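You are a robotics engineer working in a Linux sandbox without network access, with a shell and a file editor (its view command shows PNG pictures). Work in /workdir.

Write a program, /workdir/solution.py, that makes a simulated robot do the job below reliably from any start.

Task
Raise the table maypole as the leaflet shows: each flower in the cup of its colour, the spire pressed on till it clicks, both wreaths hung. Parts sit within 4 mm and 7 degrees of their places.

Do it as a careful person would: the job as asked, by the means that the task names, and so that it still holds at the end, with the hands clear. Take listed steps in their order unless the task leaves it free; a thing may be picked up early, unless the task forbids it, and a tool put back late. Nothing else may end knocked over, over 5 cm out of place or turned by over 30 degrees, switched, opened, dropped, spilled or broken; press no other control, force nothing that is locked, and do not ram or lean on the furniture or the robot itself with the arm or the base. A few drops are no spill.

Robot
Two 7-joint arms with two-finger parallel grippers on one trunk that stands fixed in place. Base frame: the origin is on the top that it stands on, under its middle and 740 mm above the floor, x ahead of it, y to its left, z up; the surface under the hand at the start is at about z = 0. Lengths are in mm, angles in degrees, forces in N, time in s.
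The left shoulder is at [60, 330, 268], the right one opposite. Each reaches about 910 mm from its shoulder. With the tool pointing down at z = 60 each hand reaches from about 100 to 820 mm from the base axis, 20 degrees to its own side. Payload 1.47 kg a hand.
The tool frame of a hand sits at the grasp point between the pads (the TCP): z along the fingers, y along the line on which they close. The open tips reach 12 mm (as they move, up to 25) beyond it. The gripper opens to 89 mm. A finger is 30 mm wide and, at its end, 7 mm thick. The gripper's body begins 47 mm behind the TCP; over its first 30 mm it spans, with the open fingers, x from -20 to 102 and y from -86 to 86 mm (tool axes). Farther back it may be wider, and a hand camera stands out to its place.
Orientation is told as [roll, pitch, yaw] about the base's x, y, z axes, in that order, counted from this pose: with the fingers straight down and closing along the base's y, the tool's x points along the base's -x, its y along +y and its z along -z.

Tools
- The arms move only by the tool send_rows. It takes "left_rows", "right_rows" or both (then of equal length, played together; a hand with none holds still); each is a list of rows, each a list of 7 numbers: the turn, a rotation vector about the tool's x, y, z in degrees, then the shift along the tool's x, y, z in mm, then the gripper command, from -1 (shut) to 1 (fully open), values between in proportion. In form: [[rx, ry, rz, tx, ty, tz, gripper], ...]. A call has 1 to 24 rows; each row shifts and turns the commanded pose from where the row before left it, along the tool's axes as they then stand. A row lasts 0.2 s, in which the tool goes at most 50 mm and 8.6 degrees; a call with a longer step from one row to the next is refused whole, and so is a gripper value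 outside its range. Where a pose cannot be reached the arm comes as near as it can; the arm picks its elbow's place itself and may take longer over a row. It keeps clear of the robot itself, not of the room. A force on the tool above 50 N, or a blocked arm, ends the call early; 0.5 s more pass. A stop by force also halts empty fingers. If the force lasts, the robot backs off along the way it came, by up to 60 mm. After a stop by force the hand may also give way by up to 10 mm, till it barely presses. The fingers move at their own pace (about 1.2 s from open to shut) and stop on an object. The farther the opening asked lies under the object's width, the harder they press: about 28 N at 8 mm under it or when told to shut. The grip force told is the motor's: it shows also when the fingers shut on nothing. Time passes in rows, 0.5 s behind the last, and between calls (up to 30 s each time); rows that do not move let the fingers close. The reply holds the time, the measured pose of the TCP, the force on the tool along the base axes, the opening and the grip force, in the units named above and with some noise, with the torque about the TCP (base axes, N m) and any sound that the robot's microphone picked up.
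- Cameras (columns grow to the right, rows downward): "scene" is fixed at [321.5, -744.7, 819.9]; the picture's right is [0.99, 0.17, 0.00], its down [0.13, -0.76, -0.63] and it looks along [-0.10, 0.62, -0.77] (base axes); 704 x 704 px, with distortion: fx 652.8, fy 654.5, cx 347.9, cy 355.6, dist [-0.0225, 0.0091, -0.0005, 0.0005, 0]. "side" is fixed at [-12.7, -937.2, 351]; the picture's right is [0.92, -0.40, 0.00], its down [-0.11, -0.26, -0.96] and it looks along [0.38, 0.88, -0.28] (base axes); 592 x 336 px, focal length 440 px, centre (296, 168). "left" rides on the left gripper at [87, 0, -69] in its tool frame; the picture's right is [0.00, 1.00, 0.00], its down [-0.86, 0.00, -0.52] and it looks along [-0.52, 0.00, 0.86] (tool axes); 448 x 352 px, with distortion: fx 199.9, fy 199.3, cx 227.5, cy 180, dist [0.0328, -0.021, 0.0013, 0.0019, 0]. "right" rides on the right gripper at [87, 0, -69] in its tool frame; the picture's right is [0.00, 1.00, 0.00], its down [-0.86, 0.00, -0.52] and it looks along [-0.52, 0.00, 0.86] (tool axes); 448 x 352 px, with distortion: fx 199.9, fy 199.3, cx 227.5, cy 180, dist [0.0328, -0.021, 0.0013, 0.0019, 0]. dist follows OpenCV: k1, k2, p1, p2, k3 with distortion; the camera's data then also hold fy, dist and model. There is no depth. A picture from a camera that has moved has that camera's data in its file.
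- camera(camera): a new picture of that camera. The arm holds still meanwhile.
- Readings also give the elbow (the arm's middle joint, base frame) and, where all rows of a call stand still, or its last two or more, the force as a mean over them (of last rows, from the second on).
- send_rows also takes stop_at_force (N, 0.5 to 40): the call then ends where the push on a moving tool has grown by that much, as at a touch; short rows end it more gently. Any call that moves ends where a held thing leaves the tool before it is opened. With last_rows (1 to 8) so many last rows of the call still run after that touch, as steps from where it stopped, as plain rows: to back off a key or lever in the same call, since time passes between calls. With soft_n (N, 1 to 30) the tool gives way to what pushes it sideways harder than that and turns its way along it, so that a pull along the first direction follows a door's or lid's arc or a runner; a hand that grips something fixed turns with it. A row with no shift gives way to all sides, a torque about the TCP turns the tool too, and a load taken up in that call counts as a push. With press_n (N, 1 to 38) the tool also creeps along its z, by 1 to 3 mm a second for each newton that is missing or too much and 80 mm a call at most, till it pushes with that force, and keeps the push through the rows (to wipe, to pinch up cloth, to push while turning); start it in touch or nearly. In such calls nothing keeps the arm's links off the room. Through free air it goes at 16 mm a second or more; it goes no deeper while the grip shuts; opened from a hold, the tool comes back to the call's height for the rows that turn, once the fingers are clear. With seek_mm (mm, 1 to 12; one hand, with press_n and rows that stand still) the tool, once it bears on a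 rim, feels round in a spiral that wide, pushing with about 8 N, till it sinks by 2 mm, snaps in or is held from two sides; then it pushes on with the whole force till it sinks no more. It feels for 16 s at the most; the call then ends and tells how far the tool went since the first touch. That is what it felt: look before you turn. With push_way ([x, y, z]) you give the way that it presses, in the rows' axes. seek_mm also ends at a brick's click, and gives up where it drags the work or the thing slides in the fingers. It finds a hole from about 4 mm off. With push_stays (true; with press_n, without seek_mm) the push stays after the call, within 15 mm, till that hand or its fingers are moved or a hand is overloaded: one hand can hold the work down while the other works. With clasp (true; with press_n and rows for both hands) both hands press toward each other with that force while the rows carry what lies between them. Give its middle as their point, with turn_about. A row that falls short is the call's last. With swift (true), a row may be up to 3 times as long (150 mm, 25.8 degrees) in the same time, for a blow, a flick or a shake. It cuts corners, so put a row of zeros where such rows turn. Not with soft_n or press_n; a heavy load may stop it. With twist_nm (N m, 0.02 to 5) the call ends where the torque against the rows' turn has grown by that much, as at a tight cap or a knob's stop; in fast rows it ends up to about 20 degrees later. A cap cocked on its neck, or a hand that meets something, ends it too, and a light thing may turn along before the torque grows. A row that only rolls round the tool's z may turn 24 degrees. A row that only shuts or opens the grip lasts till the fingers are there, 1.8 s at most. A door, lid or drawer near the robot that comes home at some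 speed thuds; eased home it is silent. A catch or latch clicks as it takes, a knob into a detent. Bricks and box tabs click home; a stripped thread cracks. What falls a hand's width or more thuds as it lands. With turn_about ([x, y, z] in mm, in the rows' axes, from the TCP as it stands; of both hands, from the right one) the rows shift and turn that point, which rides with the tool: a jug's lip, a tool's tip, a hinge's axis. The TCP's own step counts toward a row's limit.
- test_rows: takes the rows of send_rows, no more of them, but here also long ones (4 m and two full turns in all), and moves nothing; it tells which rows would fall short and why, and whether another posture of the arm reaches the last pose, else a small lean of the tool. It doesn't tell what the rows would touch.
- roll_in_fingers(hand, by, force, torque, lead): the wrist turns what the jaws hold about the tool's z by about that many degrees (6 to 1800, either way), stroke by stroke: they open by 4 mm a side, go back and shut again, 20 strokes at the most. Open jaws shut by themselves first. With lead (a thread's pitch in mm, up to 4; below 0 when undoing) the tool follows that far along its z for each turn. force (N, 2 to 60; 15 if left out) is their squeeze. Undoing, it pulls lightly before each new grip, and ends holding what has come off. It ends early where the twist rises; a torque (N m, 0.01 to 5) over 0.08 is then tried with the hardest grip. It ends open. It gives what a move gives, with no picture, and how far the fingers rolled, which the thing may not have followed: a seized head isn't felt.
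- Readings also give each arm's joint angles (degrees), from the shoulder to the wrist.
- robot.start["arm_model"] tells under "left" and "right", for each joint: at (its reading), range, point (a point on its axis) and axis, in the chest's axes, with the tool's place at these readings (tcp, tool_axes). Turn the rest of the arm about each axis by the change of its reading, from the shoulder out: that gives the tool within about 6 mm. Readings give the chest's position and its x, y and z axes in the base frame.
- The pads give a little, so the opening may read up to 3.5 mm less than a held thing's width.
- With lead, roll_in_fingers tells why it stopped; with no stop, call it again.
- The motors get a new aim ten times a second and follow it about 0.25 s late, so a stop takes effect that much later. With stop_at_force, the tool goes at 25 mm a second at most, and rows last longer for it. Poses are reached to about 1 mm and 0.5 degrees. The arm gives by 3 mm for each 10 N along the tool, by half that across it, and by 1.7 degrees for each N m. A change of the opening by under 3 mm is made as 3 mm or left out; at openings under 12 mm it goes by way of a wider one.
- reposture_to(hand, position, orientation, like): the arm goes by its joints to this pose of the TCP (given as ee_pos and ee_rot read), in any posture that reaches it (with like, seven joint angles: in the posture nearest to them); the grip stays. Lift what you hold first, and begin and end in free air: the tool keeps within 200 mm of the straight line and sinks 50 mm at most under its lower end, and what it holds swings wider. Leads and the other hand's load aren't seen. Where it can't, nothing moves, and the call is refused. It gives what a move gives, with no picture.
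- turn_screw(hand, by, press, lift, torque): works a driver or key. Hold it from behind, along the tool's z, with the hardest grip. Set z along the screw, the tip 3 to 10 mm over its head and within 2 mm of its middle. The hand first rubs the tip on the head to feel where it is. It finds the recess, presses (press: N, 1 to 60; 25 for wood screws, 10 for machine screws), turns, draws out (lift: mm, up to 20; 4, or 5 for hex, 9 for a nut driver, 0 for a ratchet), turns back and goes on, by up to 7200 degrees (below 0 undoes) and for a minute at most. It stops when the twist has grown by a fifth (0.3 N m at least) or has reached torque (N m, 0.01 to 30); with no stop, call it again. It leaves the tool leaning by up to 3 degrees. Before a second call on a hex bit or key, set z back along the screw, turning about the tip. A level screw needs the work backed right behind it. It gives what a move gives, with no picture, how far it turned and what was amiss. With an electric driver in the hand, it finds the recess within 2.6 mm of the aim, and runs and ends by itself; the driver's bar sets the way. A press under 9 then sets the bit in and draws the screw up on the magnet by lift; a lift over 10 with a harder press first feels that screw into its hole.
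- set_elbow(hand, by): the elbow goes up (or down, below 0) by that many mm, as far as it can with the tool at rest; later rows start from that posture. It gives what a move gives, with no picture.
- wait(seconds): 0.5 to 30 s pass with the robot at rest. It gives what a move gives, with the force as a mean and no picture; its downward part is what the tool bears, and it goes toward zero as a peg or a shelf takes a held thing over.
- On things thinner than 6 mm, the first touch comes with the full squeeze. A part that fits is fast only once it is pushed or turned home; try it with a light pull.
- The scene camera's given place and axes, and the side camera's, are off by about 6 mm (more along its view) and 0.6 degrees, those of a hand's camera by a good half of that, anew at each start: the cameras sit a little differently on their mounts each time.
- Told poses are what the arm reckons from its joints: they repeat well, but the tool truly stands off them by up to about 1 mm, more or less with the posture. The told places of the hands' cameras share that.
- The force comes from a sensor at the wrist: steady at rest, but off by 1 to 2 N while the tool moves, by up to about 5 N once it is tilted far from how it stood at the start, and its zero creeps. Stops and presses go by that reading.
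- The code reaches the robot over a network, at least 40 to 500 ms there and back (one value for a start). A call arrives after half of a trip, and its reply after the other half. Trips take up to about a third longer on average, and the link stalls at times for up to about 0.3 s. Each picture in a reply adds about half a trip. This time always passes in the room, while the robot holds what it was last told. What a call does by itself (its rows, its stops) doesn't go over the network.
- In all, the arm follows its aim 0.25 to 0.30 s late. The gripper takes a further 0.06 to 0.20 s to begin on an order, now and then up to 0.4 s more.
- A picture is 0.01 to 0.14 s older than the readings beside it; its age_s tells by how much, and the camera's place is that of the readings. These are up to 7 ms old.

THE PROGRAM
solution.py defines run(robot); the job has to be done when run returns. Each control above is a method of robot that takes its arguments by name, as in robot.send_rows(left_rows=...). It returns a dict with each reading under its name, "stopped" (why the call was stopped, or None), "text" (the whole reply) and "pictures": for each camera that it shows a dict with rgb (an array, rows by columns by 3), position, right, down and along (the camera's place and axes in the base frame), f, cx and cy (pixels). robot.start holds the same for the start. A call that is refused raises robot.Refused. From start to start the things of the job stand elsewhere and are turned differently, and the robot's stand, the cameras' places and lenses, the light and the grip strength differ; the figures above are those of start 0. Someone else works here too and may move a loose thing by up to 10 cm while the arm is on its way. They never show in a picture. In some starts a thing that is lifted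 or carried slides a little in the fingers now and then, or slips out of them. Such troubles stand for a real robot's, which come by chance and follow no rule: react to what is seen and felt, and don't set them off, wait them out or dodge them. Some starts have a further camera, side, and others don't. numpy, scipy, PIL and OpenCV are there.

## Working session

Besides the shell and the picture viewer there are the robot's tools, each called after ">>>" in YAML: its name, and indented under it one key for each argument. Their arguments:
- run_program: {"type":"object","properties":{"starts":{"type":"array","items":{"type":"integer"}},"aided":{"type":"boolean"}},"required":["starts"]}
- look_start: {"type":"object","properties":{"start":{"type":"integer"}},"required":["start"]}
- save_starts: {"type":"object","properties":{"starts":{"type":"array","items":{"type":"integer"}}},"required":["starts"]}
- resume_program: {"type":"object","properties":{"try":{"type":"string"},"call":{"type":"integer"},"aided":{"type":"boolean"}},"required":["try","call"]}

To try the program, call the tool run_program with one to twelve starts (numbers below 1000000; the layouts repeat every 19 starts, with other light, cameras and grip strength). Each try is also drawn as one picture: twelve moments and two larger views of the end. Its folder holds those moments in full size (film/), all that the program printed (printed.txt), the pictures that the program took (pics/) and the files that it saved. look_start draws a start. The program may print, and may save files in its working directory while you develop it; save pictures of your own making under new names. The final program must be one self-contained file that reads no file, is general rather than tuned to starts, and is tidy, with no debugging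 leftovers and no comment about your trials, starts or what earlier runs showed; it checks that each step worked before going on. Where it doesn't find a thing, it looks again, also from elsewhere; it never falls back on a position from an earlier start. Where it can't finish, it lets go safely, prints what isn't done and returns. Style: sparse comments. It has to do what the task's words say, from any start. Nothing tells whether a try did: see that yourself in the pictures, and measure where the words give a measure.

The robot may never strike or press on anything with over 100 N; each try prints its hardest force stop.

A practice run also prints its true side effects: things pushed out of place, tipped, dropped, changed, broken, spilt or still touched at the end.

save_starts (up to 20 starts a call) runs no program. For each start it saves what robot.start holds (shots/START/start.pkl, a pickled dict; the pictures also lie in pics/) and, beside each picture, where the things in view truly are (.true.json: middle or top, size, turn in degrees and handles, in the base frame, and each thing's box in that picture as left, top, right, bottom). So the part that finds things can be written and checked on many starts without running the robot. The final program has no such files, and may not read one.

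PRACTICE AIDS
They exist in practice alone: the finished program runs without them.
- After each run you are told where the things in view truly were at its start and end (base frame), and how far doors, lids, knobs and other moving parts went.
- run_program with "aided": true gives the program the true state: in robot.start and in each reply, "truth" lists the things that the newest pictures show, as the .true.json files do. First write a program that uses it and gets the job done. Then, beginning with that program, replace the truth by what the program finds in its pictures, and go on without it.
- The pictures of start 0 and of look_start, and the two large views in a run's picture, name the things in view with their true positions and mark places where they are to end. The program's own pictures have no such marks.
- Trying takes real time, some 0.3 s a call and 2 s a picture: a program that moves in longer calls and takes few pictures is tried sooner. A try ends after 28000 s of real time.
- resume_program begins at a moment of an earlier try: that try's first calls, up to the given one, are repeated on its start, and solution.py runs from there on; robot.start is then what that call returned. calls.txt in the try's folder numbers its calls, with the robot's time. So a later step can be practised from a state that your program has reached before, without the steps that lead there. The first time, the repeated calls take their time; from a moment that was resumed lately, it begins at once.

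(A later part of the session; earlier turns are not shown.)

```bash
cd /workdir && cat src/70_job.py src/95_log.py; sed -n 78,108p src/30_motion.py
```

```text
# ---------------------------------------------------------------- the job

ATTEMPTS = 16
PLAY = 14.0
HOVER, RETREAT = shift(z=55), shift(z=-48)
# Where a peg feels for its hole, round the place that was measured.
TRIALS = np.vstack([(0, 0, 0), circle(0.9, 0, 5)[[0, 2, 4, 1, 3]]])
Grip = collections.namedtuple("Grip", "cost pose lift width opening")


class Job:
    def __init__(self, robot):
        self.rig = Rig(robot)
        self.scene = Scene(self.rig)
        self.explored = self.clicked = False

    def steps(self, part, seat, in_hand):
        """The tool's poses along the part's route, the last at its site."""
        return [part.site() @ shift(*offset) @ seat @ inv(in_hand) for offset in part.route + [(0, 0, 0)]]

    def seat_options(self, part, in_hand, width):
        routes = np.array([self.steps(part, seat, in_hand) for seat in part.seats])
        routes = routes[routes[:, -1, 2, 2] < 0.15]
        if not len(routes):
            return []
        poses = np.concatenate([routes, (routes[:, 1:] + routes[:, :-1]) / 2, routes[:, -1:] @ shift(z=-25)], axis=1)
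        gaps = hand_gap(poses.reshape(-1, 4, 4), width + PLAY, self.scene.solids(part)).reshape(len(routes), -1).min(axis=1)
        return [(8 * max(0, 14 - gap) + max(0, angle(route[0, :3, 2], -Z) - 35), route[0], [*route[1:], route[-1] @ RETREAT])
                for route, gap in zip(routes, gaps) if gap > 2]

    def aside_options(self, part, in_hand, width):
        """Ways to lay the held part on a free stretch of the table, as it lay before."""
        solids, balls = self.scene.solids(part), part.balls(np.eye(4))
        lie = frame(R=part.home[:3, :3])
        lie[:3, 3] = -put(lie, balls[:, :3]).mean(axis=0)
        lie[2, 3] -= put(lie, balls[:, :3])[:, 2].min()
        poses = np.array([frame(spot) @ turn(Z, yaw) @ lie for spot in lattice(range(160, 480, 40), range(-520, 521, 40), [0])
                          for yaw in range(0, 360, 45)])
        room = clearance(spread(poses, balls) * (1, 1, 0) + (0, 0, 100), 0, [s.at(shift(z=100 - s.T[2, 3])) for s in solids], 45)
        costs = 3 * (45 - room) + 0.15 * np.linalg.norm(poses[:, :2, 3] - (360, part.home[1, 3] / 2), axis=1)
        costs += self.rig.dice.uniform(0, 40, len(poses))
        best = [i for i in np.argsort(costs)[:40] if room[i] > 12]
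        tools = poses[best] @ inv(in_hand)
        return [(costs[i], HOVER @ T, [T]) for i, T in zip(best, tools) if hand_gap([shift(z=3) @ T], width + PLAY, solids)[0] > 2]

    def grip_options(self, part):
        """For each hold that the fingers can get at, its best grip."""
        fixed, loose, balls, grips = self.scene.fixed(), self.scene.loose(part), part.balls(part.pose), []
        for width, choices in part.grips():
            poses, found = part.pose @ np.array([G for _, G in choices]), []
            for slant in (0, 2):
                lift = 55 * unit(Z - slant * poses[0, :3, 2])
                rises = np.array([frame(share * lift) for share in np.linspace(0, 1, 5)])
                if slant and (found or clearance(spread(rises[1:], balls), 0, fixed + loose).min() < 0):
                    break
                for play in np.minimum((PLAY, 7.0), FULL_OPEN - width):
                    hard, soft, own = (hand_gap((rises[:, None] @ poses).reshape(-1, 4, 4), width + play, solids).reshape(5, -1)
                                       for solids in (fixed, loose, part.solids()))
                    room = hard[-1] > 8
                    hard, soft, own = np.minimum(hard.min(axis=0), hand_gap(poses, width, fixed)), soft.min(axis=0), own.min(axis=0)
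                    costs = [c for c, _ in choices] + 10 * np.maximum(0, 3 - hard) + np.maximum(0, 12 - soft) ** 2 + 4 * (PLAY - play)
                    found += [Grip(costs[k], poses[k], rises[-1], width, width + play)
                              for k in np.flatnonzero(room & (hard > 0.6) & (soft > -1.5) & (own > 1.5))]
            grips += sorted(found, key=lambda grip: grip.cost)[:1]
        return grips

    def plan_grip(self, arm, part, onward, rounds):
        """The path and the grip that serve best both for taking the part and for where it goes, or None."""
        grips, tried, plans = self.grip_options(part), set(), []
        options = [(g.cost, g.lift @ g.pose, [g.pose, g.lift @ g.pose]) for g in grips]
        widest, solids = max([g.opening for g in grips], default=0), self.scene.solids(part)
        for i, path, whole, cost, joints in arm.ways(options, self.scene.obstacles(), widest):
            if len(tried) > (12 if plans else 40) or plans and cost > min(p[0] for p in plans) - 40:
                break
            if (i, joints[6] > 0) not in tried:
                tried.add((i, joints[6] > 0))
                in_hand, width = inv(grips[i].pose) @ part.pose, grips[i].width
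                if onward:
                    ways = arm.ways(onward(part, in_hand, width), solids, width, part.balls(in_hand), (options[i][1], joints), rounds)
                    cost += next((way[3] for way in ways), np.inf)
                if np.isfinite(cost) and arm.can_follow(whole):
                    plans.append((cost, path, grips[i]))
        return min(plans, key=lambda p: p[0])[1:] if plans else None

    def grasp(self, arm, part, onward=None):
        """Shuts the fingers on the part, and lifts it if it is to go somewhere; tells whether the arm has a way to do so."""
        part.home = part.pose
        plan = self.plan_grip(arm, part, onward, 1)
        if plan is None:
            self.scene.park(arm)
            plan = self.plan_grip(arm, part, onward, 3)
        if plan is None:
            return False
        path, grip = plan
        in_hand = inv(grip.pose) @ part.pose
        arm.grip(grip.opening)
        arm.follow(path)
        arm.trail.append(path)
        guess = Guess(part.shape, part.pose, (0.8, 0.8, 0.3, 0.3, 0.3, 1))
        fit([guess], [self.scene.snap(arm)], self.scene.solids(part), reaches=(3, 1.5, 1))
        if guess.match < 0.35:
            raise Trouble(f"the {part.name} is not under the hand")
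        part.pose, goal = guess.pose, guess.pose @ inv(in_hand)
        if arm.creep(goal) and apart(arm.pose, goal)[0] > 3:
            arm.move(grip.lift @ goal)
            raise Trouble(f"the fingers met something on the way to the {part.name}")
        arm.grip(0)
        if not max(1.5, grip.width - 4) < arm.width < grip.width + 3:
            arm.grip(grip.opening)
            arm.move(grip.lift @ goal)
            raise Trouble(f"the fingers missed the {part.name}")
        in_hand[[0, 2], 3] = (inv(arm.pose) @ part.pose)[[0, 2], 3]
        arm.load, part.in_hand, part.width = part, in_hand, grip.width
        if onward:
            arm.move(grip.lift @ goal, size=12.0)
        return True

    def let_go(self, arm):
        part = arm.unload()
        arm.grip(part.width + 3, rows=4)
        arm.grip(part.width + PLAY)
        arm.move(arm.aim @ RETREAT, size=12.0)

    def lay_aside(self, arm):
        part = arm.load
        self.scene.park(self.rig.other(arm))
        options = self.aside_options(part, part.in_hand, part.width)
        options.append((200, HOVER @ part.home @ inv(part.in_hand), [part.home @ inv(part.in_hand)]))
        i = arm.travel(options, self.scene.obstacles())
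        if i is None:
            raise Trouble(f"no place to lay the {part.name} down")
        arm.feel(shift(z=-10) @ options[i][2][0], 4)
        self.let_go(arm)

    def measure(self, arm, views, thorough=False):
        """Measures the held part and its site, with the hand's own camera and the other views given."""
        part, scene = arm.load, self.scene
        part.pose, views = arm.pose @ part.in_hand, [scene.snap(arm)] + views
        if thorough and len(views) > 1:
            scene.regain(arm, views, part)
        guesses = scene.refit(arm, views, part)
        part.in_hand = inv(arm.pose) @ part.pose
        if guesses[scene.foot].total > 150 and guesses[scene.foot].match < 0.3:
            arm.feel(HOVER @ arm.aim, size=5.0)
            scene.review()
            if not part.base.seated:
                raise Trouble(f"the {part.base.name} is no longer in place")
            return False
        return min(guesses[part].match, guesses[part.base].match) > 0.35

    def watch(self, arm):
        """The other hand's views of the held part and its site."""
        part, other, site = arm.load, self.rig.other(arm), arm.load.site()
        part.pose = arm.pose @ part.in_hand
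        marks = part.marks()
        marks = marks[np.argsort(np.linalg.norm(marks - site[:3, 3], axis=1))[:6]]
        sink = put(site, (0, 0, 0)) - put(site, part.route[0])
        room = part.solids() + [s for way in (sink, sink - 45 * arm.pose[:3, 2]) for s in placed(arm.solids(), frame(way))]
        return self.scene.look_at(other, np.vstack([marks, put(site, lattice([0], [0], (14, 18, 22, 26)))]), 2, 190,
                                  (10, 25, 40), [part.base], room)

    def set_in(self, arm):
        """Brings the held part to its site."""
        part, other = arm.load, self.rig.other(arm)
        watched = not isinstance(part, Flower) or part.home[2, 2] < 0.9
        for attempt in range(6):
            options = self.seat_options(part, part.in_hand, part.width)
            if arm.travel(options, self.scene.obstacles()) is None:
                self.scene.park(other)
                if arm.travel(options, self.scene.obstacles(), rounds=8) is None:
                    break
            seen = self.measure(arm, self.watch(arm) if watched else [], watched)
            steps = self.steps(part, part.seat(part.site()), part.in_hand)
            if seen and np.all(np.array(apart(arm.pose, steps[0])) < ((12, 8) if watched else (4, 4))):
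                if self.push_home(arm, steps, 1 + attempt % 3 / 2):
                    self.measure(arm, [self.scene.snap(other)] if watched else [])
                    if part.is_near(part.site(), 6, 12):
                        return
                arm.move(*steps[-2::-1], size=10.0)
            watched = True
        raise Trouble(f"the {part.name} would not go in")

    def push_home(self, arm, steps, scatter):
        """Follows the route and tells whether the part got to its end."""
        hover, entry, goal = steps
        up = unit(entry[:3, 3] - goal[:3, 3])
        arm.move(hover, size=10.0)
        if isinstance(arm.load, Wreath):
            return not arm.creep(entry) and not (arm.feel(goal, 4, 1.5) and apart(arm.pose, goal)[0] > 6)
        for trial in TRIALS:
            arm.creep(frame(scatter * trial) @ entry, 0.35)
            arm.feel(frame(((goal[:3, 3] - arm.pose[:3, 3]) @ up - 3) * up) @ arm.aim, 4, 1.5)
            if (arm.pose[:3, 3] - goal[:3, 3]) @ up < 6:
                return True
            arm.move(frame(8 * up) @ entry)
        return False

    def press_spire(self, arm, forces):
        """Presses along the mast, each time harder, till the spire clicks."""
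        down = -self.scene.mast.pose[:3, 2]
        for force in forces:
            if "snap" not in self.rig.sounds:
                arm.press(down, force, rows=5)
        self.clicked = "snap" in self.rig.sounds
        arm.press(down, 1.5)

    def press_from_above(self):
        """Presses the spire home with the tips of the shut fingers."""
        scene, spire = self.scene, self.scene.spire
        for arm in scene.free_arms(spire.middle()):
            scene.park(self.rig.other(arm))
            scene.refit(arm, scene.look_at(arm, spire.marks(), 3, 200, (25, 40), [spire]))
            tips = [looking_down(put(spire.pose, (0, 0, SPIRE_LENGTH + tip_reach(0))), yaw) for yaw in range(0, 360, 30)]
            arm.grip(0)
            i = arm.travel([(0, shift(z=25) @ T, [T]) for T in tips], scene.obstacles())
            if i is not None:
                arm.creep(shift(z=4) @ tips[i])
                if arm.feel(shift(z=-12) @ arm.aim, 3, 1.5):
                    self.press_spire(arm, (15, 25, 32, 38))
                arm.move(shift(z=40) @ tips[i], size=12.0)
                break
        if not self.clicked:
            raise Trouble("the spire has not clicked")

    def straighten(self, arm):
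        """Eases the held part to where it belongs when the pole stands true."""
        part = arm.load
        site = part.true_site()
        goal = site @ part.seat(site)
        goal[2, 3] = part.pose[2, 3] + 0.3
        if part.is_near(site, 20, 32):
            arm.creep(goal @ inv(part.in_hand), 0.5)

    def true_up(self, part):
        for arm in self.scene.free_arms(part.middle()):
            self.scene.park(self.rig.other(arm))
            self.scene.refit(arm, self.scene.look_at(arm, part.marks(), 3, 230, (30, 45, 60), [part]), part)
            if self.grasp(arm, part):
                self.straighten(arm)
                return self.let_go(arm)

    def confirm(self, arm, part):
        """Checks that the part has stayed at its site."""
        scene = self.scene
        part.seated = True
        views = [scene.snap(arm)] + ([] if isinstance(part, Flower) else [scene.snap(self.rig.other(arm))])
        if scene.refit(arm, views, part)[part].match < 0.35 or not part.is_near(part.site(), 4, 10):
            scene.review()
        if not part.seated:
            raise Trouble(f"the {part.name} did not stay")

    def fetch(self, part, onward):
        """Takes the part up, unless it turns out to be at its site; returns the arm that holds it, or None."""
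        for arm in self.scene.free_arms(part.middle()):
            if self.scene.inspect(arm, part):
                part.seated = part.is_near(part.site(), 6, 32)
                if part.seated:
                    break
                if self.grasp(arm, part, onward):
                    return arm
        return None

    def install(self, part):
        scene = self.scene
        part.tries += 1
        if part.pose is None:
            scene.hunt(part)
        arm = self.fetch(part, self.seat_options)
        if not arm and not part.seated and (helper := self.fetch(part, self.aside_options)):
            self.lay_aside(helper)
            arm = self.fetch(part, self.seat_options)
        if part.seated:
            return
        if not arm:
            raise Trouble(f"no way to take the {part.name}")
        self.rig.sounds = ""
        self.set_in(arm)
        if part is scene.bar:
            self.straighten(arm)
        if part is scene.spire:
            self.press_spire(arm, (9, 14))
        self.let_go(arm)
        self.confirm(arm, part)

    def finish(self):
        """Looks the maypole over and sets right what stands askew."""
        scene = self.scene
        for last in (False, False, False, True):
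            scene.review()
            if not all(part.seated for part in scene.parts):
                raise Trouble("a part has come off")
            askew = [p for p in scene.flowers + scene.wreaths if not p.is_near(p.site(), 3.5, 5.5)]
            if not all(p.is_near(p.true_site(), 3, 5.5) for p in [scene.bar] + scene.wreaths):
                askew.append(scene.bar)
            if last or not askew:
                return
            for part in askew:
                self.true_up(part)

    def recover(self):
        """Empties the hands and sees how things stand."""
        for arm in (self.rig.left, self.rig.right):
            if arm.load:
                self.lay_aside(arm)
        self.scene.review()

    def work(self):
        if self.explored:
            self.recover()
        else:
            self.scene.explore()
            self.explored = True
        for stage in self.scene.stages:
            for part in sorted(stage, key=lambda p: p.tries):
                if not part.seated:
                    self.install(part)
            if self.scene.spire in stage and not self.clicked:
                self.press_from_above()
        self.finish()

    def wind_up(self):
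        for arm in (self.rig.left, self.rig.right):
            with contextlib.suppress(Trouble):
                if arm.load:
                    self.lay_aside(arm)
                self.scene.park(arm)
        undone = [p.name for p in self.scene.parts if not (p.seated and p.is_near(p.site(), 4, 7))]
        if not self.clicked:
            undone.append("the spire's click")
        print("Not done: " + ", ".join(undone) if undone else "The maypole stands.")


def run(robot):
    job = Job(robot)
    for _ in range(ATTEMPTS):
        try:
            job.work()
            break
        except Trouble as trouble:
            print(trouble)
    job.wind_up()


import pickle, time, traceback
np.set_printoptions(precision=1, suppress=True, linewidth=200)
LOG, SNAPS, TRUTH, STATE = open('log.txt', 'w'), [], [], {}
CENTRE = {Flower: (0, 0, 23), Mast: (0, 0, 102.5), Crossbar: (0, 0, -9.5), Spire: (0, 0, 41), Wreath: (0, 0, 0), Foot: (0, 0, 21.5)}
def log(*a):
    print('%5.0f %4.0f #%d' % (STATE.get('t', 0), time.process_time(), STATE.get('n', 0)), *a, file=LOG, flush=True)
def err(p):
    if p.pose is None or type(p) not in CENTRE: return ''
    c = put(p.pose, CENTRE[type(p)]); w = p.name.split()
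    ts = [t for t in TRUTH if all(k in t['name'] for k in w) and 'board' not in t['name'] and 'centre' in t]
    if not ts: return '%s@%s' % (p.name, c)
    t = min(ts, key=lambda t: np.linalg.norm(c - t['centre']))
    return '%s@%s err%s tilt %.1f/%s yaw %.0f/%s' % (p.name, np.round(c), c - t['centre'], angle(p.pose[:3, 2], Z), t.get('tilt'), heading(p.pose[:3, 0]), t.get('yaw'))
def hook(cls, name, after):
    f = getattr(cls, name)
    def g(self, *a, **k):
        try: r = f(self, *a, **k)
        except Trouble as e:
            if not hasattr(e, 'told'): log('TROUBLE in', name, e); e.told = 1
            raise
        after(self, r, *a, **k); return r
    setattr(cls, name, g)
class Tap:
    def __init__(s, r): s.r = r; s.start = r.start; s.Refused = r.Refused
    def __getattr__(s, n):
        def f(**k):
            STATE['n'] = STATE.get('n', 0) + 1
            d = getattr(s.r, n)(**k)
            if 'time' in d: STATE['t'] = d['time']
            if n == 'camera':
                TRUTH[:] = d.get('truth', []); STATE['pic'] = d['pictures'][k['camera']]
            if d.get('heard'): log('   heard', d['heard'])
            if d.get('stopped') and 'stop_at_force' not in k or 'left the' in str(d.get('stopped')): log('   stopped', n, d['stopped'])
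            if n == 'reposture_to': log('   reposture', k['hand'])
            return d
        return f
def snapped(s, v, arm):
    v.index = len(SNAPS); g = s.rig
    SNAPS.append(dict(side=arm.side, pic=STATE['pic'], joints=(g.left.joints, g.right.joints), poses=(g.left.pose, g.right.pose), widths=(g.left.width, g.right.width),
                      lens=(g.left.lens, g.right.lens), things=[(t.pose, getattr(t, 'seated', None), getattr(t, 'in_hand', None)) for t in s.furniture + s.parts], truth=list(TRUTH)))
ids = lambda vs: [v.index for v in vs]
hook(Scene, 'snap', snapped)
hook(Scene, 'look', lambda s, r, arm, eyes, target, *a, **k: r or log('   no look', arm.side, len(eyes), target))
hook(Scene, 'calibrate', lambda s, r, arm: log('calib', arm.side, ids(r), arm.lens[:3, 3], turn_of(arm.lens), err(s.foot)))
_rec = recognise
def recognise(thing, views, *a):
    g = _rec(thing, views, *a); STATE['g'] = g; return g
hook(Scene, 'find', lambda s, r, t, vs, *a, **k: log('find', t.name, r, ids(vs)[-4:], STATE['g'] and '%.2f %.2f' % (STATE['g'].merit, STATE['g'].match), err(t) or t.pose is not None and (t.pose[:2, 3], round(heading(t.pose[:3, 0])))))
hook(Scene, 'refit', lambda s, r, arm, vs, *p: [log('  refit', ids(vs), '%.2f/%d' % (g.match, g.total), err(t), np.array(apart(g.first, g.pose))) for t, g in r.items()])
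hook(Job, 'plan_grip', lambda s, r, arm, p, *a: log('grip', arm.side, r and (round(r[1].cost), r[1].width, r[1].opening, tool_vector(r[1].pose), put(inv(r[1].pose), p.middle()))))
hook(Job, 'grasp', lambda s, r, arm, p, *a: log('took', r, p.name, arm.width, arm.joints))
hook(Job, 'push_home', lambda s, r, arm, st, *a: log('  push', r, tool_vector(st[-1]), arm.pose[:3, 3] - st[-1][:3, 3], arm.force))
def off(p, site=None):
    site = p.site() if site is None else site
    M = inv(site) @ p.pose @ inv(p.seat(site)); return M[:3, 3], turn_of(M)
hook(Job, 'measure', lambda s, r, arm, *a: log('  miss', r, *off(arm.load)))
hook(Scene, 'regain', lambda s, r, arm, vs, p: log('  regain', (inv(arm.pose) @ p.pose - p.in_hand)[:3, 3], apart(arm.pose @ p.in_hand, p.pose)[1]))
hook(Scene, 'review', lambda s, r: log('REVIEW', *['%s%s%.0f' % (p.name[:3], np.round(off(p, p.true_site())[0]).astype(int), p.miss(p.true_site())[1]) for p in s.parts if p.seated]))
hook(Job, 'confirm', lambda s, r, arm, p: log('DONE', p.name, *off(p)))
hook(Job, 'straighten', lambda s, r, arm: log('  straighten', arm.force))
hook(Job, 'true_up', lambda s, r, p: log('TRUED', p.name))
hook(Arm, 'creep', lambda s, r, goal, *a: log('   creep', r, s.pose[:3, 3] - goal[:3, 3]))
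hook(Job, 'lay_aside', lambda s, r, arm: log('LAID ASIDE', arm.pose[:3, 3]))
hook(Arm, 'retrace', lambda s, r, *a: log('   retrace', s.side, r))
hook(Arm, 'press', lambda s, r, way, force, **k: log('   press', force, k, s.pose[:3, 3], s.force))
for n in ('work',): hook(Job, n, lambda *a, **k: None)
_run = run
def run(robot):
    try: _run(Tap(robot))
    except Exception: log(traceback.format_exc()); raise
    finally: pickle.dump(SNAPS, open('snaps.pkl', 'wb'))
    ray, middle = unit(np.asarray(target, float) - eye), unit(np.array([-0.27, 0, 1]))
    for yaw in yaws:
        upright = looking_down((0, 0, 0), yaw)
        swing = unit(np.cross(put(upright, middle), ray)) * angle(put(upright, middle), ray)
        for share in (0, 0.3, 0.55, 0.75, 0.9):
            R = turn(swing, share) @ upright
            x, y, z = ray @ R[:3, :3]
            if z > 0 and -0.05 < -x / z < 0.5 and abs(y / z) < 0.5:
                yield 0.6 * share * np.linalg.norm(swing), frame(eye) @ R @ frame(-EYE[:3, 3])
                break


class Path:
    """A line through tool vectors; a degree counts as 5 mm."""

    def __init__(self, knots):
        self.knots = np.array(knots)
        step = np.diff(self.knots, axis=0)
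        size = np.maximum(np.linalg.norm(step[:, :3], axis=1), 5 * np.linalg.norm(step[:, 3:], axis=1))
        self.marks = np.r_[0, np.cumsum(size + 1e-6)]
        self.length = self.marks[-1]

    def at(self, s):
        return np.column_stack([np.interp(s, self.marks, k) for k in self.knots.T])

    def then(self, poses):
        knots = list(self.knots)
        for T in poses:
            v = tool_vector(T)
            v[5] = knots[-1][5] + wrap(v[5] - knots[-1][5])
            knots.append(v)
```

```bash
cd /workdir && cat src/40_sight.py; cat replay.py
```

```text
# ---------------------------------------------------------------- sight

# A colour is a stretch in the plane of log(red / green) and log(blue / green): its ends, its width, its least brightness.
PALETTE = {
    "white": ((0.0, 0.0), (0.06, -0.07), 0.09, 85), "blue": ((-0.2, 0.35), (-0.4, 0.55), 0.2, 20),
    "yellow": ((0.1, -0.75), (0.28, -1.5), 0.17, 40), "red": ((0.8, -0.1), (1.3, -0.15), 0.25, 30),
    "purple": ((0.27, 0.42), (0.48, 0.7), 0.17, 20), "orange": ((0.49, -0.58), (0.68, -1.0), 0.13, 60),
    "pink": ((0.2, 0.09), (0.52, 0.06), 0.12, 85), "green": ((-0.24, -0.38), (-0.45, -0.72), 0.2, 0),
    "moss": ((-0.17, -0.45), (-0.22, -0.6), 0.14, 30), "gold": ((0.2, -0.72), (0.45, -1.5), 0.19, 30),
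    "wood": ((0.08, -0.18), (0.28, -0.4), 0.13, 40), "board": ((0.05, -0.15), (0.12, -0.22), 0.12, 60),
}
LOOKALIKE = {"moss": "green", "gold": "yellow"}
TABLE = ((-120, 760), (-720, 620))


def sigmoid(x):
    return 0.5 + 0.5 * np.tanh(x / 2)


class View:
    """One picture of a hand's camera."""

    def __init__(self, picture, arm):
        axes = np.array([picture[k] for k in ("right", "down", "along")]).T
        self.told = frame(picture["position"], Rotation.from_matrix(axes).as_matrix())
        self.arm, self.blockers = arm, arm.blockers()
        self.focal = np.array([picture["f"], picture.get("fy", picture["f"])])
        self.centre = np.array([picture["cx"], picture["cy"]])
        self.dist = picture.get("dist", np.zeros(5))
        self.rgb = cv2.GaussianBlur(np.asarray(picture["rgb"], np.float32), (0, 0), 0.6)
        self.size = np.array(self.rgb.shape[1::-1])
        self.maps = {}

    @property
    def pose(self):
        return self.told @ self.arm.lens

    def project(self, points, pose=None):
        """Pixels of the points; those behind the camera land far outside."""
        T = self.pose if pose is None else pose
        q = (points - T[:3, 3]) @ T[:3, :3]
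        depth = np.maximum(q[..., 2], 1e-2)
        x, y = q[..., 0] / depth, q[..., 1] / depth
        k1, k2, p1, p2, k3 = self.dist
        r = x * x + y * y
        near, s = r < 2.5, np.minimum(r, 2.5)
        scale = 1 + s * (k1 + s * (k2 + s * k3))
        bent = [x * scale + near * (2 * p1 * x * y + p2 * (r + 2 * x * x)), y * scale + near * (p1 * (r + 2 * y * y) + 2 * p2 * x * y)]
        return np.stack(bent, axis=-1) * self.focal + self.centre

    def inside(self, pixels, margin=0.0):
        return np.all((pixels >= margin) & (pixels <= self.size - 1 - margin), axis=-1)

    def likeness(self, colour):
        if colour not in self.maps:
            bright = self.rgb.max(axis=2)
            if colour == "dark":
                self.maps[colour] = np.clip(2.5 * (1 - (bright + 8) / (cv2.dilate(bright, np.ones((9, 9))) + 8)), 0, 1)
            elif colour == "paper":
                self.maps[colour] = cv2.morphologyEx(self.likeness("white"), cv2.MORPH_CLOSE, np.ones((25, 25)))
            elif colour == "pale":
                ground = cv2.morphologyEx(bright, cv2.MORPH_OPEN, np.ones((25, 25)))
                self.maps[colour] = np.clip(2 * (1 - (ground + 8) / (bright + 8)), 0, 1) * self.likeness("wood")
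            else:
                a, b, width, least = (np.float32(v) for v in PALETTE[colour])
                logs = np.log(self.rgb + 8)
                offset = logs[..., ::2] - logs[..., 1:2] - a
                offset -= np.clip(offset @ (b - a) / ((b - a) @ (b - a)), 0, 1)[..., None] * (b - a)
                self.maps[colour] = sigmoid((width - np.hypot(offset[..., 0], offset[..., 1])) / 0.025) * sigmoid((bright - least + 10) / 6)
        return self.maps[colour]

    def evidence(self, colour, known, patch):
        """Where the colour shows, in patches of at most that many pixels across; NaN where a known thing explains it."""
        like = cv2.GaussianBlur(self.likeness(colour), (0, 0), 1.0)
        mask = np.zeros(like.shape, np.uint8)
        kin = ("robot", "paper", LOOKALIKE.get(colour, colour))
        for s in self.blockers + [s for s in known if LOOKALIKE.get(s.colour, s.colour) in kin]:
            pixels = self.project(s.edges[:, 0])
            pixels = pixels[self.inside(pixels, -500)]
            if len(pixels) > 2:
                cv2.fillConvexPoly(mask, cv2.convexHull(np.round(pixels).astype(np.int32)), 1)
        if patch:
            like = like - cv2.morphologyEx(like, cv2.MORPH_OPEN, np.ones((patch, patch)))
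        return np.where(cv2.dilate(mask, np.ones((5, 5))), np.nan, like)

    def outline(self, solids, others):
        """Points where the solids show an edge: against what is behind them, or where a lit top meets a darker side."""
        eye = self.pose[:3, 3]
        edges = np.concatenate([s.edges for s in solids])
        owner = np.repeat(np.arange(len(solids)), [len(s.edges) for s in solids])
        scene = solids + others + self.blockers
        colours = np.array([s.colour or "" for s in scene])
        far = np.linalg.norm(edges[:, 0] - eye, axis=1)
        breadth = np.einsum("nki,ni->nk", edges[:, 2:], eye - edges[:, 0]) * (self.focal[0] / far ** 2)[:, None]
        rise = unit(edges[:, 2:])[..., 2]
        sliver = (breadth > 0) & (breadth < 3.5) & (rise < 0.5) & (np.abs(edges[:, 1, 2:]) < 0.5)
        crease = np.all(breadth > 0, axis=1) & (rise.max(axis=1) > 0.7) & (rise.min(axis=1) < 0.3) & (breadth.max(axis=1) > 3)
        keep = np.flatnonzero((crease | (breadth[:, 0] * breadth[:, 1] < 0) & ~sliver.any(axis=1)) & (colours[owner] != "moss"))
        keep = keep[self.inside(self.project(edges[keep, 0]), 4)]
        points, way, owner, far, crease = edges[keep, 0], edges[keep, 1], owner[keep], far[keep], crease[keep]
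        side = unit(edges[keep, 2:]) * ~(crease[:, None] & (rise[keep] > 0.7))[..., None]
        out = unit(np.cross(way, points - eye))
        out *= np.sign(np.sum(out * side.sum(axis=1), axis=1))[:, None]
        free = np.ones(len(keep), bool)
        for sign in (1, -1) if len(keep) else ():
            entry = hits(eye, points + sign * out * (0.3 + far[:, None] / 400), scene)
            entry[np.arange(len(keep)), owner] = np.inf
            depth = (entry.min(axis=1) - 1) * far
            if sign > 0:
                free &= np.isinf(depth) | (colours[entry.argmin(axis=1)] != colours[owner]) & (depth > -2.5)
            else:
                free &= depth > np.where(crease & (colours[owner] != "dark"), 1.0, -2.5)
        points, way, out = points[free], way[free], out[free]
        pixels = self.project(points)
        normals = unit(self.project(points + 0.1 * way) - pixels)[:, ::-1] * (1, -1)
        normals *= np.sign(np.sum(normals * (self.project(points + 0.1 * out) - pixels), axis=1))[:, None]
        return points, normals, colours[owner[free]], crease[free]

    def find_edges(self, pixels, normals, colours, creases, reach):
        """For each pixel the edge of its colour along its normal: how far off it lies, and how clear it is."""
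        steps = np.arange(-np.ceil(reach) - 2, np.ceil(reach) + 2.1, 0.5)
        at = (pixels[:, None] + steps[:, None] * normals[:, None]).astype(np.float32)
        rgb = cv2.remap(self.rgb, at, None, cv2.INTER_CUBIC, borderMode=cv2.BORDER_REPLICATE)
        like = np.zeros(at.shape[:2])
        for colour in set(colours):
            like[colours == colour] = cv2.remap(self.likeness(colour), at[colours == colour], None, cv2.INTER_LINEAR)
        slope = np.linalg.norm(rgb[:, 4:] - rgb[:, :-4], axis=2)
        before, here, after = slope[:, 1:-3], slope[:, 2:-2], slope[:, 3:-1]
        inner, outer = np.maximum(like[:, :-8], like[:, 2:-6]), like[:, 8:]
        bright = rgb.max(axis=2) + 8
        darker = np.clip(3 * (1 - bright[:, 8:] / bright[:, :-8]), 0, 1) * (creases & (colours != "dark"))[:, None]
        clear = inner * np.maximum(darker, 1 - np.where(colours == "wood", 0.4, 0.8)[:, None] * outer) * here / (here + 14)
        clear *= (here >= before) & (here > after)
        best = np.argmax(clear * np.exp(-0.7 * (steps[4:-4] / reach) ** 2), axis=1)
        before, here, after, clear = (v[np.arange(len(best)), best] for v in (before, here, after, clear))
        return steps[4:-4][best] + 0.25 * np.clip((after - before) / np.maximum(2 * here - before - after, 1e-6), -1, 1), clear


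class Guess:
    """A pose of a shape and how far it may be off: mm along and degrees about the given axes, at the pivot."""

    def __init__(self, shape, pose, doubt, pivot=None, axes=np.eye(4)):
        self.shape, self.first, self.doubt = shape, pose, np.array(doubt, float)
        pivot = np.mean([s.T[:3, 3] for s in shape], axis=0) if pivot is None else pivot
        self.hinge = frame(put(pose, pivot), axes[:3, :3])
        self.pose, self.match, self.total, self.merit = pose, 0.0, 0, 0.0

    def moved(self, six):
        return self.hinge @ nudge(six * self.doubt) @ inv(self.hinge) @ self.first


def fit(guesses, views, others, slack=(), reaches=(5, 3, 1.5, 1, 1)):
    """Moves the guesses till their outlines lie on the edges in the views. Each reach (mm) is one round.

    slack lists (views, doubt) for cameras whose place may be off too; their corrections are returned."""
    group = {id(v): len(guesses) + k for k, (members, _) in enumerate(slack) for v in members}
    x = np.zeros((len(guesses) + len(slack), 6))

    def camera(view, x):
        k = group.get(id(view))
        return view.pose if k is None else view.pose @ nudge(x[k] * slack[k - len(guesses)][1])

    for reach in reaches:
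        shapes = [placed(g.shape, g.pose) for g in guesses]
        rows, gaps, weights, scales, owners = [np.zeros((0, x.size))], [[]], [[]], [[]], [[]]
        for (i, g), view in itertools.product(enumerate(guesses), views):
            points, normals, colours, creases = view.outline(shapes[i], sum(shapes[:i] + shapes[i + 1:], others))
            if len(points) < 4:
                continue
            local = put(inv(g.pose), points)
            pixels = view.project(points, camera(view, x))
            per_mm = view.focal[0] / np.median((points - view.pose[:3, 3]) @ view.pose[:3, 2])
            gap, clear = view.find_edges(pixels, normals, colours, creases, max(2.0, reach * per_mm))
            J = np.zeros((len(points),) + x.shape)
            for k, n in itertools.product({i, group.get(id(view), i)}, range(6)):
                y = x.copy()
                y[k, n] += 0.01
                J[:, k, n] = 100 * np.sum((view.project(put(g.moved(y[i]), local), camera(view, y)) - pixels) * normals, axis=1)
            rows.append(J.reshape(len(points), -1))
            gaps.append(gap)
            weights.append(clear)
            scales.append(np.full(len(gap), max(0.6, 0.3 * reach * per_mm, 0.45 * per_mm)))
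            owners.append(np.full(len(gap), i))
        J, gap, clear, scale, owner = (np.concatenate(v) for v in (rows, gaps, weights, scales, owners))
        step = np.zeros(x.size)
        for relax in (3, 2, 1.5, 1, 1):
            w = clear / (1 + ((gap - J @ step) / (relax * scale)) ** 2) / (relax * scale / 0.6)
            normal = J.T @ (w[:, None] * J) + np.eye(x.size)
            step = np.linalg.solve(normal, J.T @ (w * gap) - x.ravel())
        x += step.reshape(x.shape)
        good = (clear > 0.2) & (np.abs(gap - J @ step) < 2 * scale)
        for i, g in enumerate(guesses):
            g.pose, g.total = g.moved(x[i]), np.sum(owner == i)
            g.match = np.sum(good & (owner == i)) / (g.total + 5)
    return [nudge(x[len(guesses) + k] * doubt) for k, (_, doubt) in enumerate(slack)]


def peaks(points, values, spacing, count):
    chosen = []
    for i in np.argsort(-values)[:3000]:
        if len(chosen) == count or values[i] < max(0.1, 0.35 * values.max()):
            break
        if all(np.linalg.norm(points[i] - points[j]) > spacing for j in chosen):
            chosen.append(i)
    return points[chosen]


def search(thing, views, known, spot=None, radius=140.0):
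    """Likely poses of a thing that rests on the table, or near the spot, as (score, pose, freedom), the best first."""
    maps = {(id(v), c): v.evidence(c, known, thing.patch) for v in views for c, _, _ in thing.probes}

    def support(colour, points):
        total, count = np.zeros(points.shape[:-1]), np.zeros(points.shape[:-1])
        for v in views:
            pixels = np.round(v.project(points))
            seen = v.inside(pixels)
            pixels = np.where(seen[..., None], pixels, 0).astype(int)
            value = maps[id(v), colour][pixels[..., 1], pixels[..., 0]]
            seen &= np.isfinite(value)
            total += np.where(seen, value, 0)
            count += seen
        return (total + 0.1) / (count + 0.7)

    def score(poses):
        return sum(weight * support(c, spread(poses, points)).mean(axis=1) for c, weight, points in thing.probes)

    def climb(best, free):
        for stride in np.geomspace(max(5, size / 15), 1.5, 6):
            steps = np.vstack([np.zeros(6), dice.normal(0, 1, (100, 6)) * np.repeat([stride, min(12, 150 * stride / size)], 3) * free])
            centre = put(best, anchors.mean(axis=0))
            tries = np.tile(best, (len(steps), 1, 1))
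            tries[:, :3, 3] -= centre
            tries[:, :3] = Rotation.from_rotvec(steps[:, 3:], degrees=True).as_matrix() @ tries[:, :3]
            tries[:, :3, 3] += centre + steps[:, :3]
            values = score(tries)
            best = tries[values.argmax()]
        return values.max(), best, np.array(free)

    (x0, x1), (y0, y1) = TABLE if spot is None else [(v - radius, v + radius) for v in spot[:2]]
    key, _, anchors = thing.probes[0]
    grid = np.stack(np.meshgrid(np.arange(x0, x1, 6), np.arange(y0, y1, 6), thing.heights), axis=-1).reshape(-1, 3)
    size, dice = np.linalg.norm(np.ptp(anchors, axis=0)), np.random.default_rng(0)
    seeds = peaks(grid, support(key, grid), max(22, size / 5), 7)
    found = [climb(pose, np.full(6, 0.35)) for pose in thing.hints()]
    for rest, free in thing.rests if len(seeds) else ():
        turned = np.array([turn(Z, yaw) @ rest for yaw in range(0, 360, thing.yaw_step)])
        picks = np.repeat(turned, len(anchors), axis=0)
        picks[:, :3, 3] -= spread(turned, anchors).reshape(-1, 3)
        poses = np.concatenate([frame(seed) @ picks for seed in seeds])
        if not free[2]:
            poses[:, 2, 3] = rest[2, 3]
        scores, refined = score(poses), []
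        for _ in range(4):
            best = poses[scores.argmax()]
            scores[np.abs(spread(poses, anchors) - put(best, anchors)).mean(axis=(1, 2)) < max(8, size / 15)] = 0
            refined.append(climb(best, free))
        found += sorted(refined, key=lambda f: -f[0])[:2]
    return sorted(found, key=lambda f: -f[0])


def recognise(thing, views, others, spot=None, radius=140.0):
    """The best guess for a thing at rest, or None. Its merit joins how well the colours and the edges agree."""
    found, guesses = search(thing, views, others, spot, radius), []
    for score, pose, free in found:
        if score > max(0.15, 0.7 * found[0][0]):
            for spin in thing.spins:
                guess = Guess(thing.looks, pose @ turn(Z, spin), np.minimum(3 * free, 1) * thing.doubt + 0.01, axes=pose)
                fit([guess], views, others, reaches=thing.reaches)
                guess.merit = guess.match * score
                guesses.append(guess)
    return max(guesses, key=lambda g: g.merit, default=None)
from vis import *
import sys
def state(run,i=-1):
    d=glob.glob(f'runs/{run}*')[0]; s=int(d.split('start')[1].split('_')[0])
    r=F(); r.start=pickle.load(open(f'shots/{s%19}/start.pkl','rb')); r.Refused=KeyError; r.test_rows=lambda **k:{'text':''}
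    j=Job(r); S=pickle.load(open(d+'/snaps.pkl','rb'))
    def at(i):
        p=S[i]
        for k,a in enumerate((j.rig.left,j.rig.right)): a.joints,a.pose,a.aim,a.width,a.lens,a.load=p['joints'][k],p['poses'][k],p['poses'][k],p['widths'][k],p['lens'][k],None
        for t,(P,se,H) in zip(j.scene.furniture+j.scene.parts,p['things']):
            t.pose=P
            if se is not None: t.seated,t.in_hand=se,H
    def view(k):
        at(k); v=View(S[k]['pic'],getattr(j.rig,S[k]['side'])); v.raw=S[k]['pic']['rgb']; v.index=k; at(i); return v
    at(i); return j,view,S
```

```bash
cd /workdir && ls runs/019_start3; tail -n +14 runs/019_start3/log.txt | cut -c1-220 | head -70; echo; tail -n +14 runs/019_start10/log.txt | cut -c1-220 | head -50
```

```text
calls.txt
film
film.png
log.txt
pics
printed.txt
snaps.pkl
solution.py
   81   31 #72 find purple flower True [16, 17, 18, 19] 0.48 0.73 purple flower@[396. 107.  33.] err[-0.3  0.8  1.2] tilt 1.4/0 yaw -99/18.0
   81   34 #72 find orange flower True [16, 17, 18, 19] 0.42 0.83 orange flower@[353. 283.  24.] err[1.1 0.2 0.8] tilt 1.8/0 yaw 39/-141.0
   81   36 #72 find pink flower True [16, 17, 18, 19] 0.35 0.76 pink flower@[78.  9. 24.] err[0.9 0.5 1. ] tilt 1.4/0 yaw -28/92.0
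  119   38 #83 find white flower True [20, 21, 22] 0.64 0.95 white flower@[443.  61.  33.] err[-0.2  0.6  0.6] tilt 0.3/0 yaw 86/26.0
  119   40 #84 grip left (0, 25.5, np.float64(39.5), array([443. ,  60.6,  61.6,   0.2,   0.3,  56.3]), array([ 0. ,  0. , 22.8]))
  132   40 #90    creep False [-0.   0.4 -0. ]
  135   40 #92 took True white flower 24.8 [  1.5  10.4  34.3 126.   -8.1  46.  -82.8]
  137   40 #95   refit [24] 0.75/408 foot@[ 406. -170.   21.] err[ 0.7  0.6 -0.7] tilt 0.0/0 yaw -160/-160.0 [0.2 0. ]
  137   40 #95   refit [24] 0.69/119 white flower@[ 385. -115.   71.] err[0.3 0.2 0.2] tilt 0.2/1 yaw 80/20.0 [0.6 0.1]
  137   40 #95   miss True [-0.  -1.1 27.4] [ 0.2  0.  -0.3]
  143   40 #100    creep False [0.3 0.  0.1]
  146   40 #101   push True [ 385.5 -116.1   72.9    0.     0.    50.3] [-0.2 -0.5  0.6] [-0.2  0.1  0.6]
  146   40 #102   refit [25] 0.70/392 foot@[ 405. -171.   21.] err[ 0.3  0.4 -0.9] tilt 0.0/0 yaw -160/-160.0 [0.5 0. ]
  146   40 #102   refit [25] 0.71/97 white flower@[ 384. -117.   44.] err[-0.5  0.   0.4] tilt 0.2/1 yaw 80/20.0 [1.2 0.1]
  146   40 #102   miss True [1.  0.5 0.8] [ 0.2 -0.  -0.2]
  151   40 #106   refit [26] 0.76/402 foot@[ 406. -170.   21.] err[ 0.6  0.5 -0.9] tilt 0.0/0 yaw -160/-160.0 [0.3 0. ]
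  151   40 #106   refit [26] 0.89/89 white flower@[ 385. -116.   44.] err[ 0.5  0.7 -0.1] tilt 0.6/0 yaw 81/20.0 [0.3 0.9]
  151   40 #106 DONE white flower [ 0.2 -0.   0.2] [-0.6 -0.1  0.3]
  160   42 #116 find blue flower True [27, 28, 29] 0.60 0.92 blue flower@[331.  84.  32.] err[0.4 0.1 0.4] tilt 0.6/0 yaw -170/-110.0
  160   44 #118 grip left (0, 25.5, np.float64(39.5), array([331.5,  83.8,  61.4,   0.6,   0.1,  40.5]), array([-0. , -0. , 22.8]))
  172   44 #124    creep False [-0.4 -0.  -0.4]
  176   44 #126 took True blue flower 24.8 [  16.8  -10.4   25.9  147.     5.8   43.  -101.4]
  178   44 #129   refit [31] 0.74/336 foot@[ 406. -170.   21.] err[ 0.9  0.8 -0.8] tilt 0.0/0 yaw -160/-160.0 [0.4 0. ]
  178   44 #129   refit [31] 0.72/118 blue flower@[ 351. -153.   72.] err[-0.5  0.4  0.6] tilt 0.2/2 yaw -160/-101.0 [0.2 0.1]
  178   44 #129   miss True [ 0.4  0.5 27.9] [ 0.   0.2 -0.3]
  186   44 #136    creep False [ 0.4  0.2 -0.3]
  193   44 #142    creep False [ 0.1 -0.3 -0.5]
  201   44 #150    creep False [ 0.7 -0.1 -0.6]
  204   44 #151   push True [ 350.8 -152.2   72.4    0.     0.    50.4] [-0.8  0.3  0.4] [-0.1  0.1  0.5]
  204   44 #152   refit [32] 0.72/302 foot@[ 405. -170.   21.] err[ 0.4  0.5 -0.8] tilt 0.0/0 yaw -160/-160.0 [0.5 0.1]
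  204   44 #152   refit [32] 0.75/104 blue flower@[ 350. -152.   44.] err[0.2 1.  0.1] tilt 0.4/1 yaw -160/-100.0 [0.3 0.2]
  204   44 #152   miss True [ 0.1 -0.2  0.3] [ 0.4 -0.2 -0.2]
  210   45 #156   refit [33] 0.75/358 foot@[ 405. -171.   21.] err[ 0.4  0.4 -0.8] tilt 0.0/0 yaw -160/-160.0 [0.2 0.1]
  210   45 #156   refit [33] 0.85/89 blue flower@[ 351. -153.   44.] err[-0.5  0.4 -0.2] tilt 0.4/0 yaw -160/-101.0 [0.2 0.9]
  210   45 #156 DONE blue flower [-0.1  0.1  0.1] [-0.3 -0.  -0.6]
  219   46 #166 find yellow flower True [34, 35, 36] 0.59 0.89 yellow flower@[386.  32.  32.] err[-0.3 -0.3  0.3] tilt 0.6/0 yaw -92/87.0
  219   48 #168 grip left (0, 25.5, np.float64(39.5), array([385.9,  31.9,  61.3,  -0.3,   0.4, 118. ]), array([-0. ,  0. , 22.8]))
  232   48 #174    creep False [0.2 0.5 0.2]
  236   48 #176 took True yellow flower 24.8 [ 14.2   4.5  28.1 132.3  -2.   43.8 -18.4]
  239   49 #179   refit [38] 0.69/370 foot@[ 406. -171.   21.] err[ 0.5  0.5 -0.8] tilt 0.0/0 yaw -160/-160.0 [0.2 0. ]
  239   49 #179   refit [38] 0.62/110 yellow flower@[ 356. -202.   72.] err[ 0.2 -0.1  0.5] tilt 0.3/0 yaw -100/80.0 [0.6 0.1]
  239   49 #179   miss True [ 0.6 -0.2 27.9] [0.2 0.1 0.1]
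  244   49 #183    creep False [-0.3 -0.  -0.1]
  247   49 #184   push True [ 356.3 -201.7   72.8    0.    -0.1  110.3] [ 0.1 -0.4  0.6] [-0.1 -0.2  0.9]
  247   49 #185   refit [39] 0.68/344 foot@[ 406. -171.   21.] err[ 0.7  0.5 -0.8] tilt 0.0/0 yaw -160/-160.0 [0.2 0. ]
  247   49 #185   refit [39] 0.70/93 yellow flower@[ 357. -202.   44.] err[ 0.3 -0.4  0.2] tilt 0.3/0 yaw -100/80.0 [0.4 0. ]
  247   49 #185   miss True [-0.2  0.3  0.5] [0.3 0.1 0. ]
  252   49 #189   refit [40] 0.74/374 foot@[ 405. -170.   21.] err[ 0.4  0.8 -0.8] tilt 0.0/0 yaw -160/-160.0 [0.4 0. ]
  252   49 #189   refit [40] 0.84/89 yellow flower@[ 357. -202.   44.] err[-0.2  1.   0.4] tilt 0.9/0 yaw -100/80.0 [1. 1.]
  252   49 #189 DONE yellow flower [-0.2 -0.3  0.7] [-0.6  0.5 -0.2]
  265   50 #198    heard thud
  265   51 #199 find red flower False [41, 42, 43] 0.30 0.65 red flower@[58. 91. 21.] err[-79.7  24.2  -6.4] tilt 1.8/172 yaw -157/-60.0
  276   52 #208 find red flower False [44, 45, 46] 0.26 0.54 False
  289   55 #223 find red flower False [48, 49, 50, 51] 0.19 0.45 False
  300   55 #226    reposture left
  309   59 #241 find red flower False [53, 54, 55, 56] 0.20 0.46 False
  328   62 #258 find red flower False [58, 59, 60, 61] 0.20 0.46 False
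  345   67 #275 find red flower False [63, 64, 65, 66] 0.20 0.47 False
  345   67 #275 TROUBLE in work the red flower was not found
  364   69 #288   refit [67, 68, 69, 70] 0.79/1545 foot@[ 406. -171.   21.] err[ 0.8  0.4 -0.6] tilt 0.0/0 yaw -160/-160.0 [0.5 0.1]
  364   69 #288   refit [67, 68, 69, 70] 0.93/368 white flower@[ 386. -116.   44.] err[0.7 0.5 0.4] tilt 0.6/0 yaw 81/20.0 [0.9 0.2]
  364   69 #288   refit [67, 68, 69, 70] 0.91/382 blue flower@[ 351. -153.   44.] err[-0.2  0.5  0.3] tilt 0.7/0 yaw -161/-101.0 [0.7 0.5]
  364   69 #288   refit [67, 68, 69, 70] 0.87/367 yellow flower@[ 357. -202.   44.] err[-0.1  0.8  0. ] tilt 0.4/0 yaw -100/80.0 [0.6 1. ]
  364   69 #288 REVIEW whi[0 0 0]1 blu[0 0 0]1 yel[0 0 0]0
  372   69 #292    reposture right
  379   70 #301 find purple flower True [71, 72, 73] 0.59 0.94 purple flower@[396. 107.  32.] err[-0.   0.8  0.3] tilt 0.1/0 yaw 138/18.0
  379   72 #302 grip left (0, 25.5, np.float64(39.5), array([396. , 106.8,  61.3,  -0. ,   0.1,  48.4]), array([-0. , -0. , 22.8]))
  392   72 #308    creep False [ 0.1  0.  -0.1]
  395   72 #310 took True purple flower 24.8 [ 13.8  -2.9  19.8 140.3   1.5  42.5 -99.1]
  395   75 #310 TROUBLE in work the purple flower would not go in

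   82   28 #72 find purple flower True [16, 17, 18, 19] 0.56 0.88 purple flower@[280.  94.  33.] err[-0.3 -1.   1. ] tilt 0.8/0 yaw -91/-90.0
   82   32 #72 find orange flower False [16, 17, 18, 19] 0.16 0.43 False
   82   36 #72 find pink flower True [16, 17, 18, 19] 0.47 0.76 pink flower@[334. 274.  33.] err[ 0.2 -0.7  0.7] tilt 1.2/0 yaw 43/-17.0
  119   38 #87 find orange flower False [21, 22, 23, 24] 0.16 0.50 False
  135   41 #104 find orange flower False [26, 27, 28, 29] 0.15 0.47 False
  152   45 #121 find orange flower False [31, 32, 33, 34] 0.15 0.46 False
  159   45 #124    reposture left
  169   49 #139 find orange flower False [36, 37, 38, 39] 0.15 0.44 False
  182   51 #150 find white flower True [40, 41, 42] 0.59 0.95 white flower@[423. 270.  32.] err[ 0.2 -1.   0.1] tilt 0.4/0 yaw 58/-2.0
  182   53 #152 grip left (0, 25.5, np.float64(39.5), array([423.2, 270.2,  61.1,  -0.4,   0. ,  28. ]), array([ 0. ,  0. , 22.8]))
  195   53 #158    creep False [-0.5  0.2  0.4]
  198   53 #160 took True white flower 24.7 [   1.8   -9.1    7.6  147.1    2.2   42.  -144.2]
  198   58 #160 TROUBLE in work the white flower would not go in
  198   60 #160 TROUBLE in lay_aside no place to lay the white flower down
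  198   63 #160 TROUBLE in lay_aside no place to lay the white flower down
  198   66 #160 TROUBLE in lay_aside no place to lay the white flower down
  198   69 #160 TROUBLE in lay_aside no place to lay the white flower down
  198   71 #160 TROUBLE in lay_aside no place to lay the white flower down
  198   74 #160 TROUBLE in lay_aside no place to lay the white flower down
  198   77 #160 TROUBLE in lay_aside no place to lay the white flower down
  198   80 #160 TROUBLE in lay_aside no place to lay the white flower down
  198   83 #160 TROUBLE in lay_aside no place to lay the white flower down
  198   85 #160 TROUBLE in lay_aside no place to lay the white flower down
  198   88 #160 TROUBLE in lay_aside no place to lay the white flower down
  198   91 #160 TROUBLE in lay_aside no place to lay the white flower down
  198   94 #160 TROUBLE in lay_aside no place to lay the white flower down
  198   96 #160 TROUBLE in lay_aside no place to lay the white flower down
  198   99 #160 TROUBLE in lay_aside no place to lay the white flower down
  198  102 #160 TROUBLE in lay_aside no place to lay the white flower down
```

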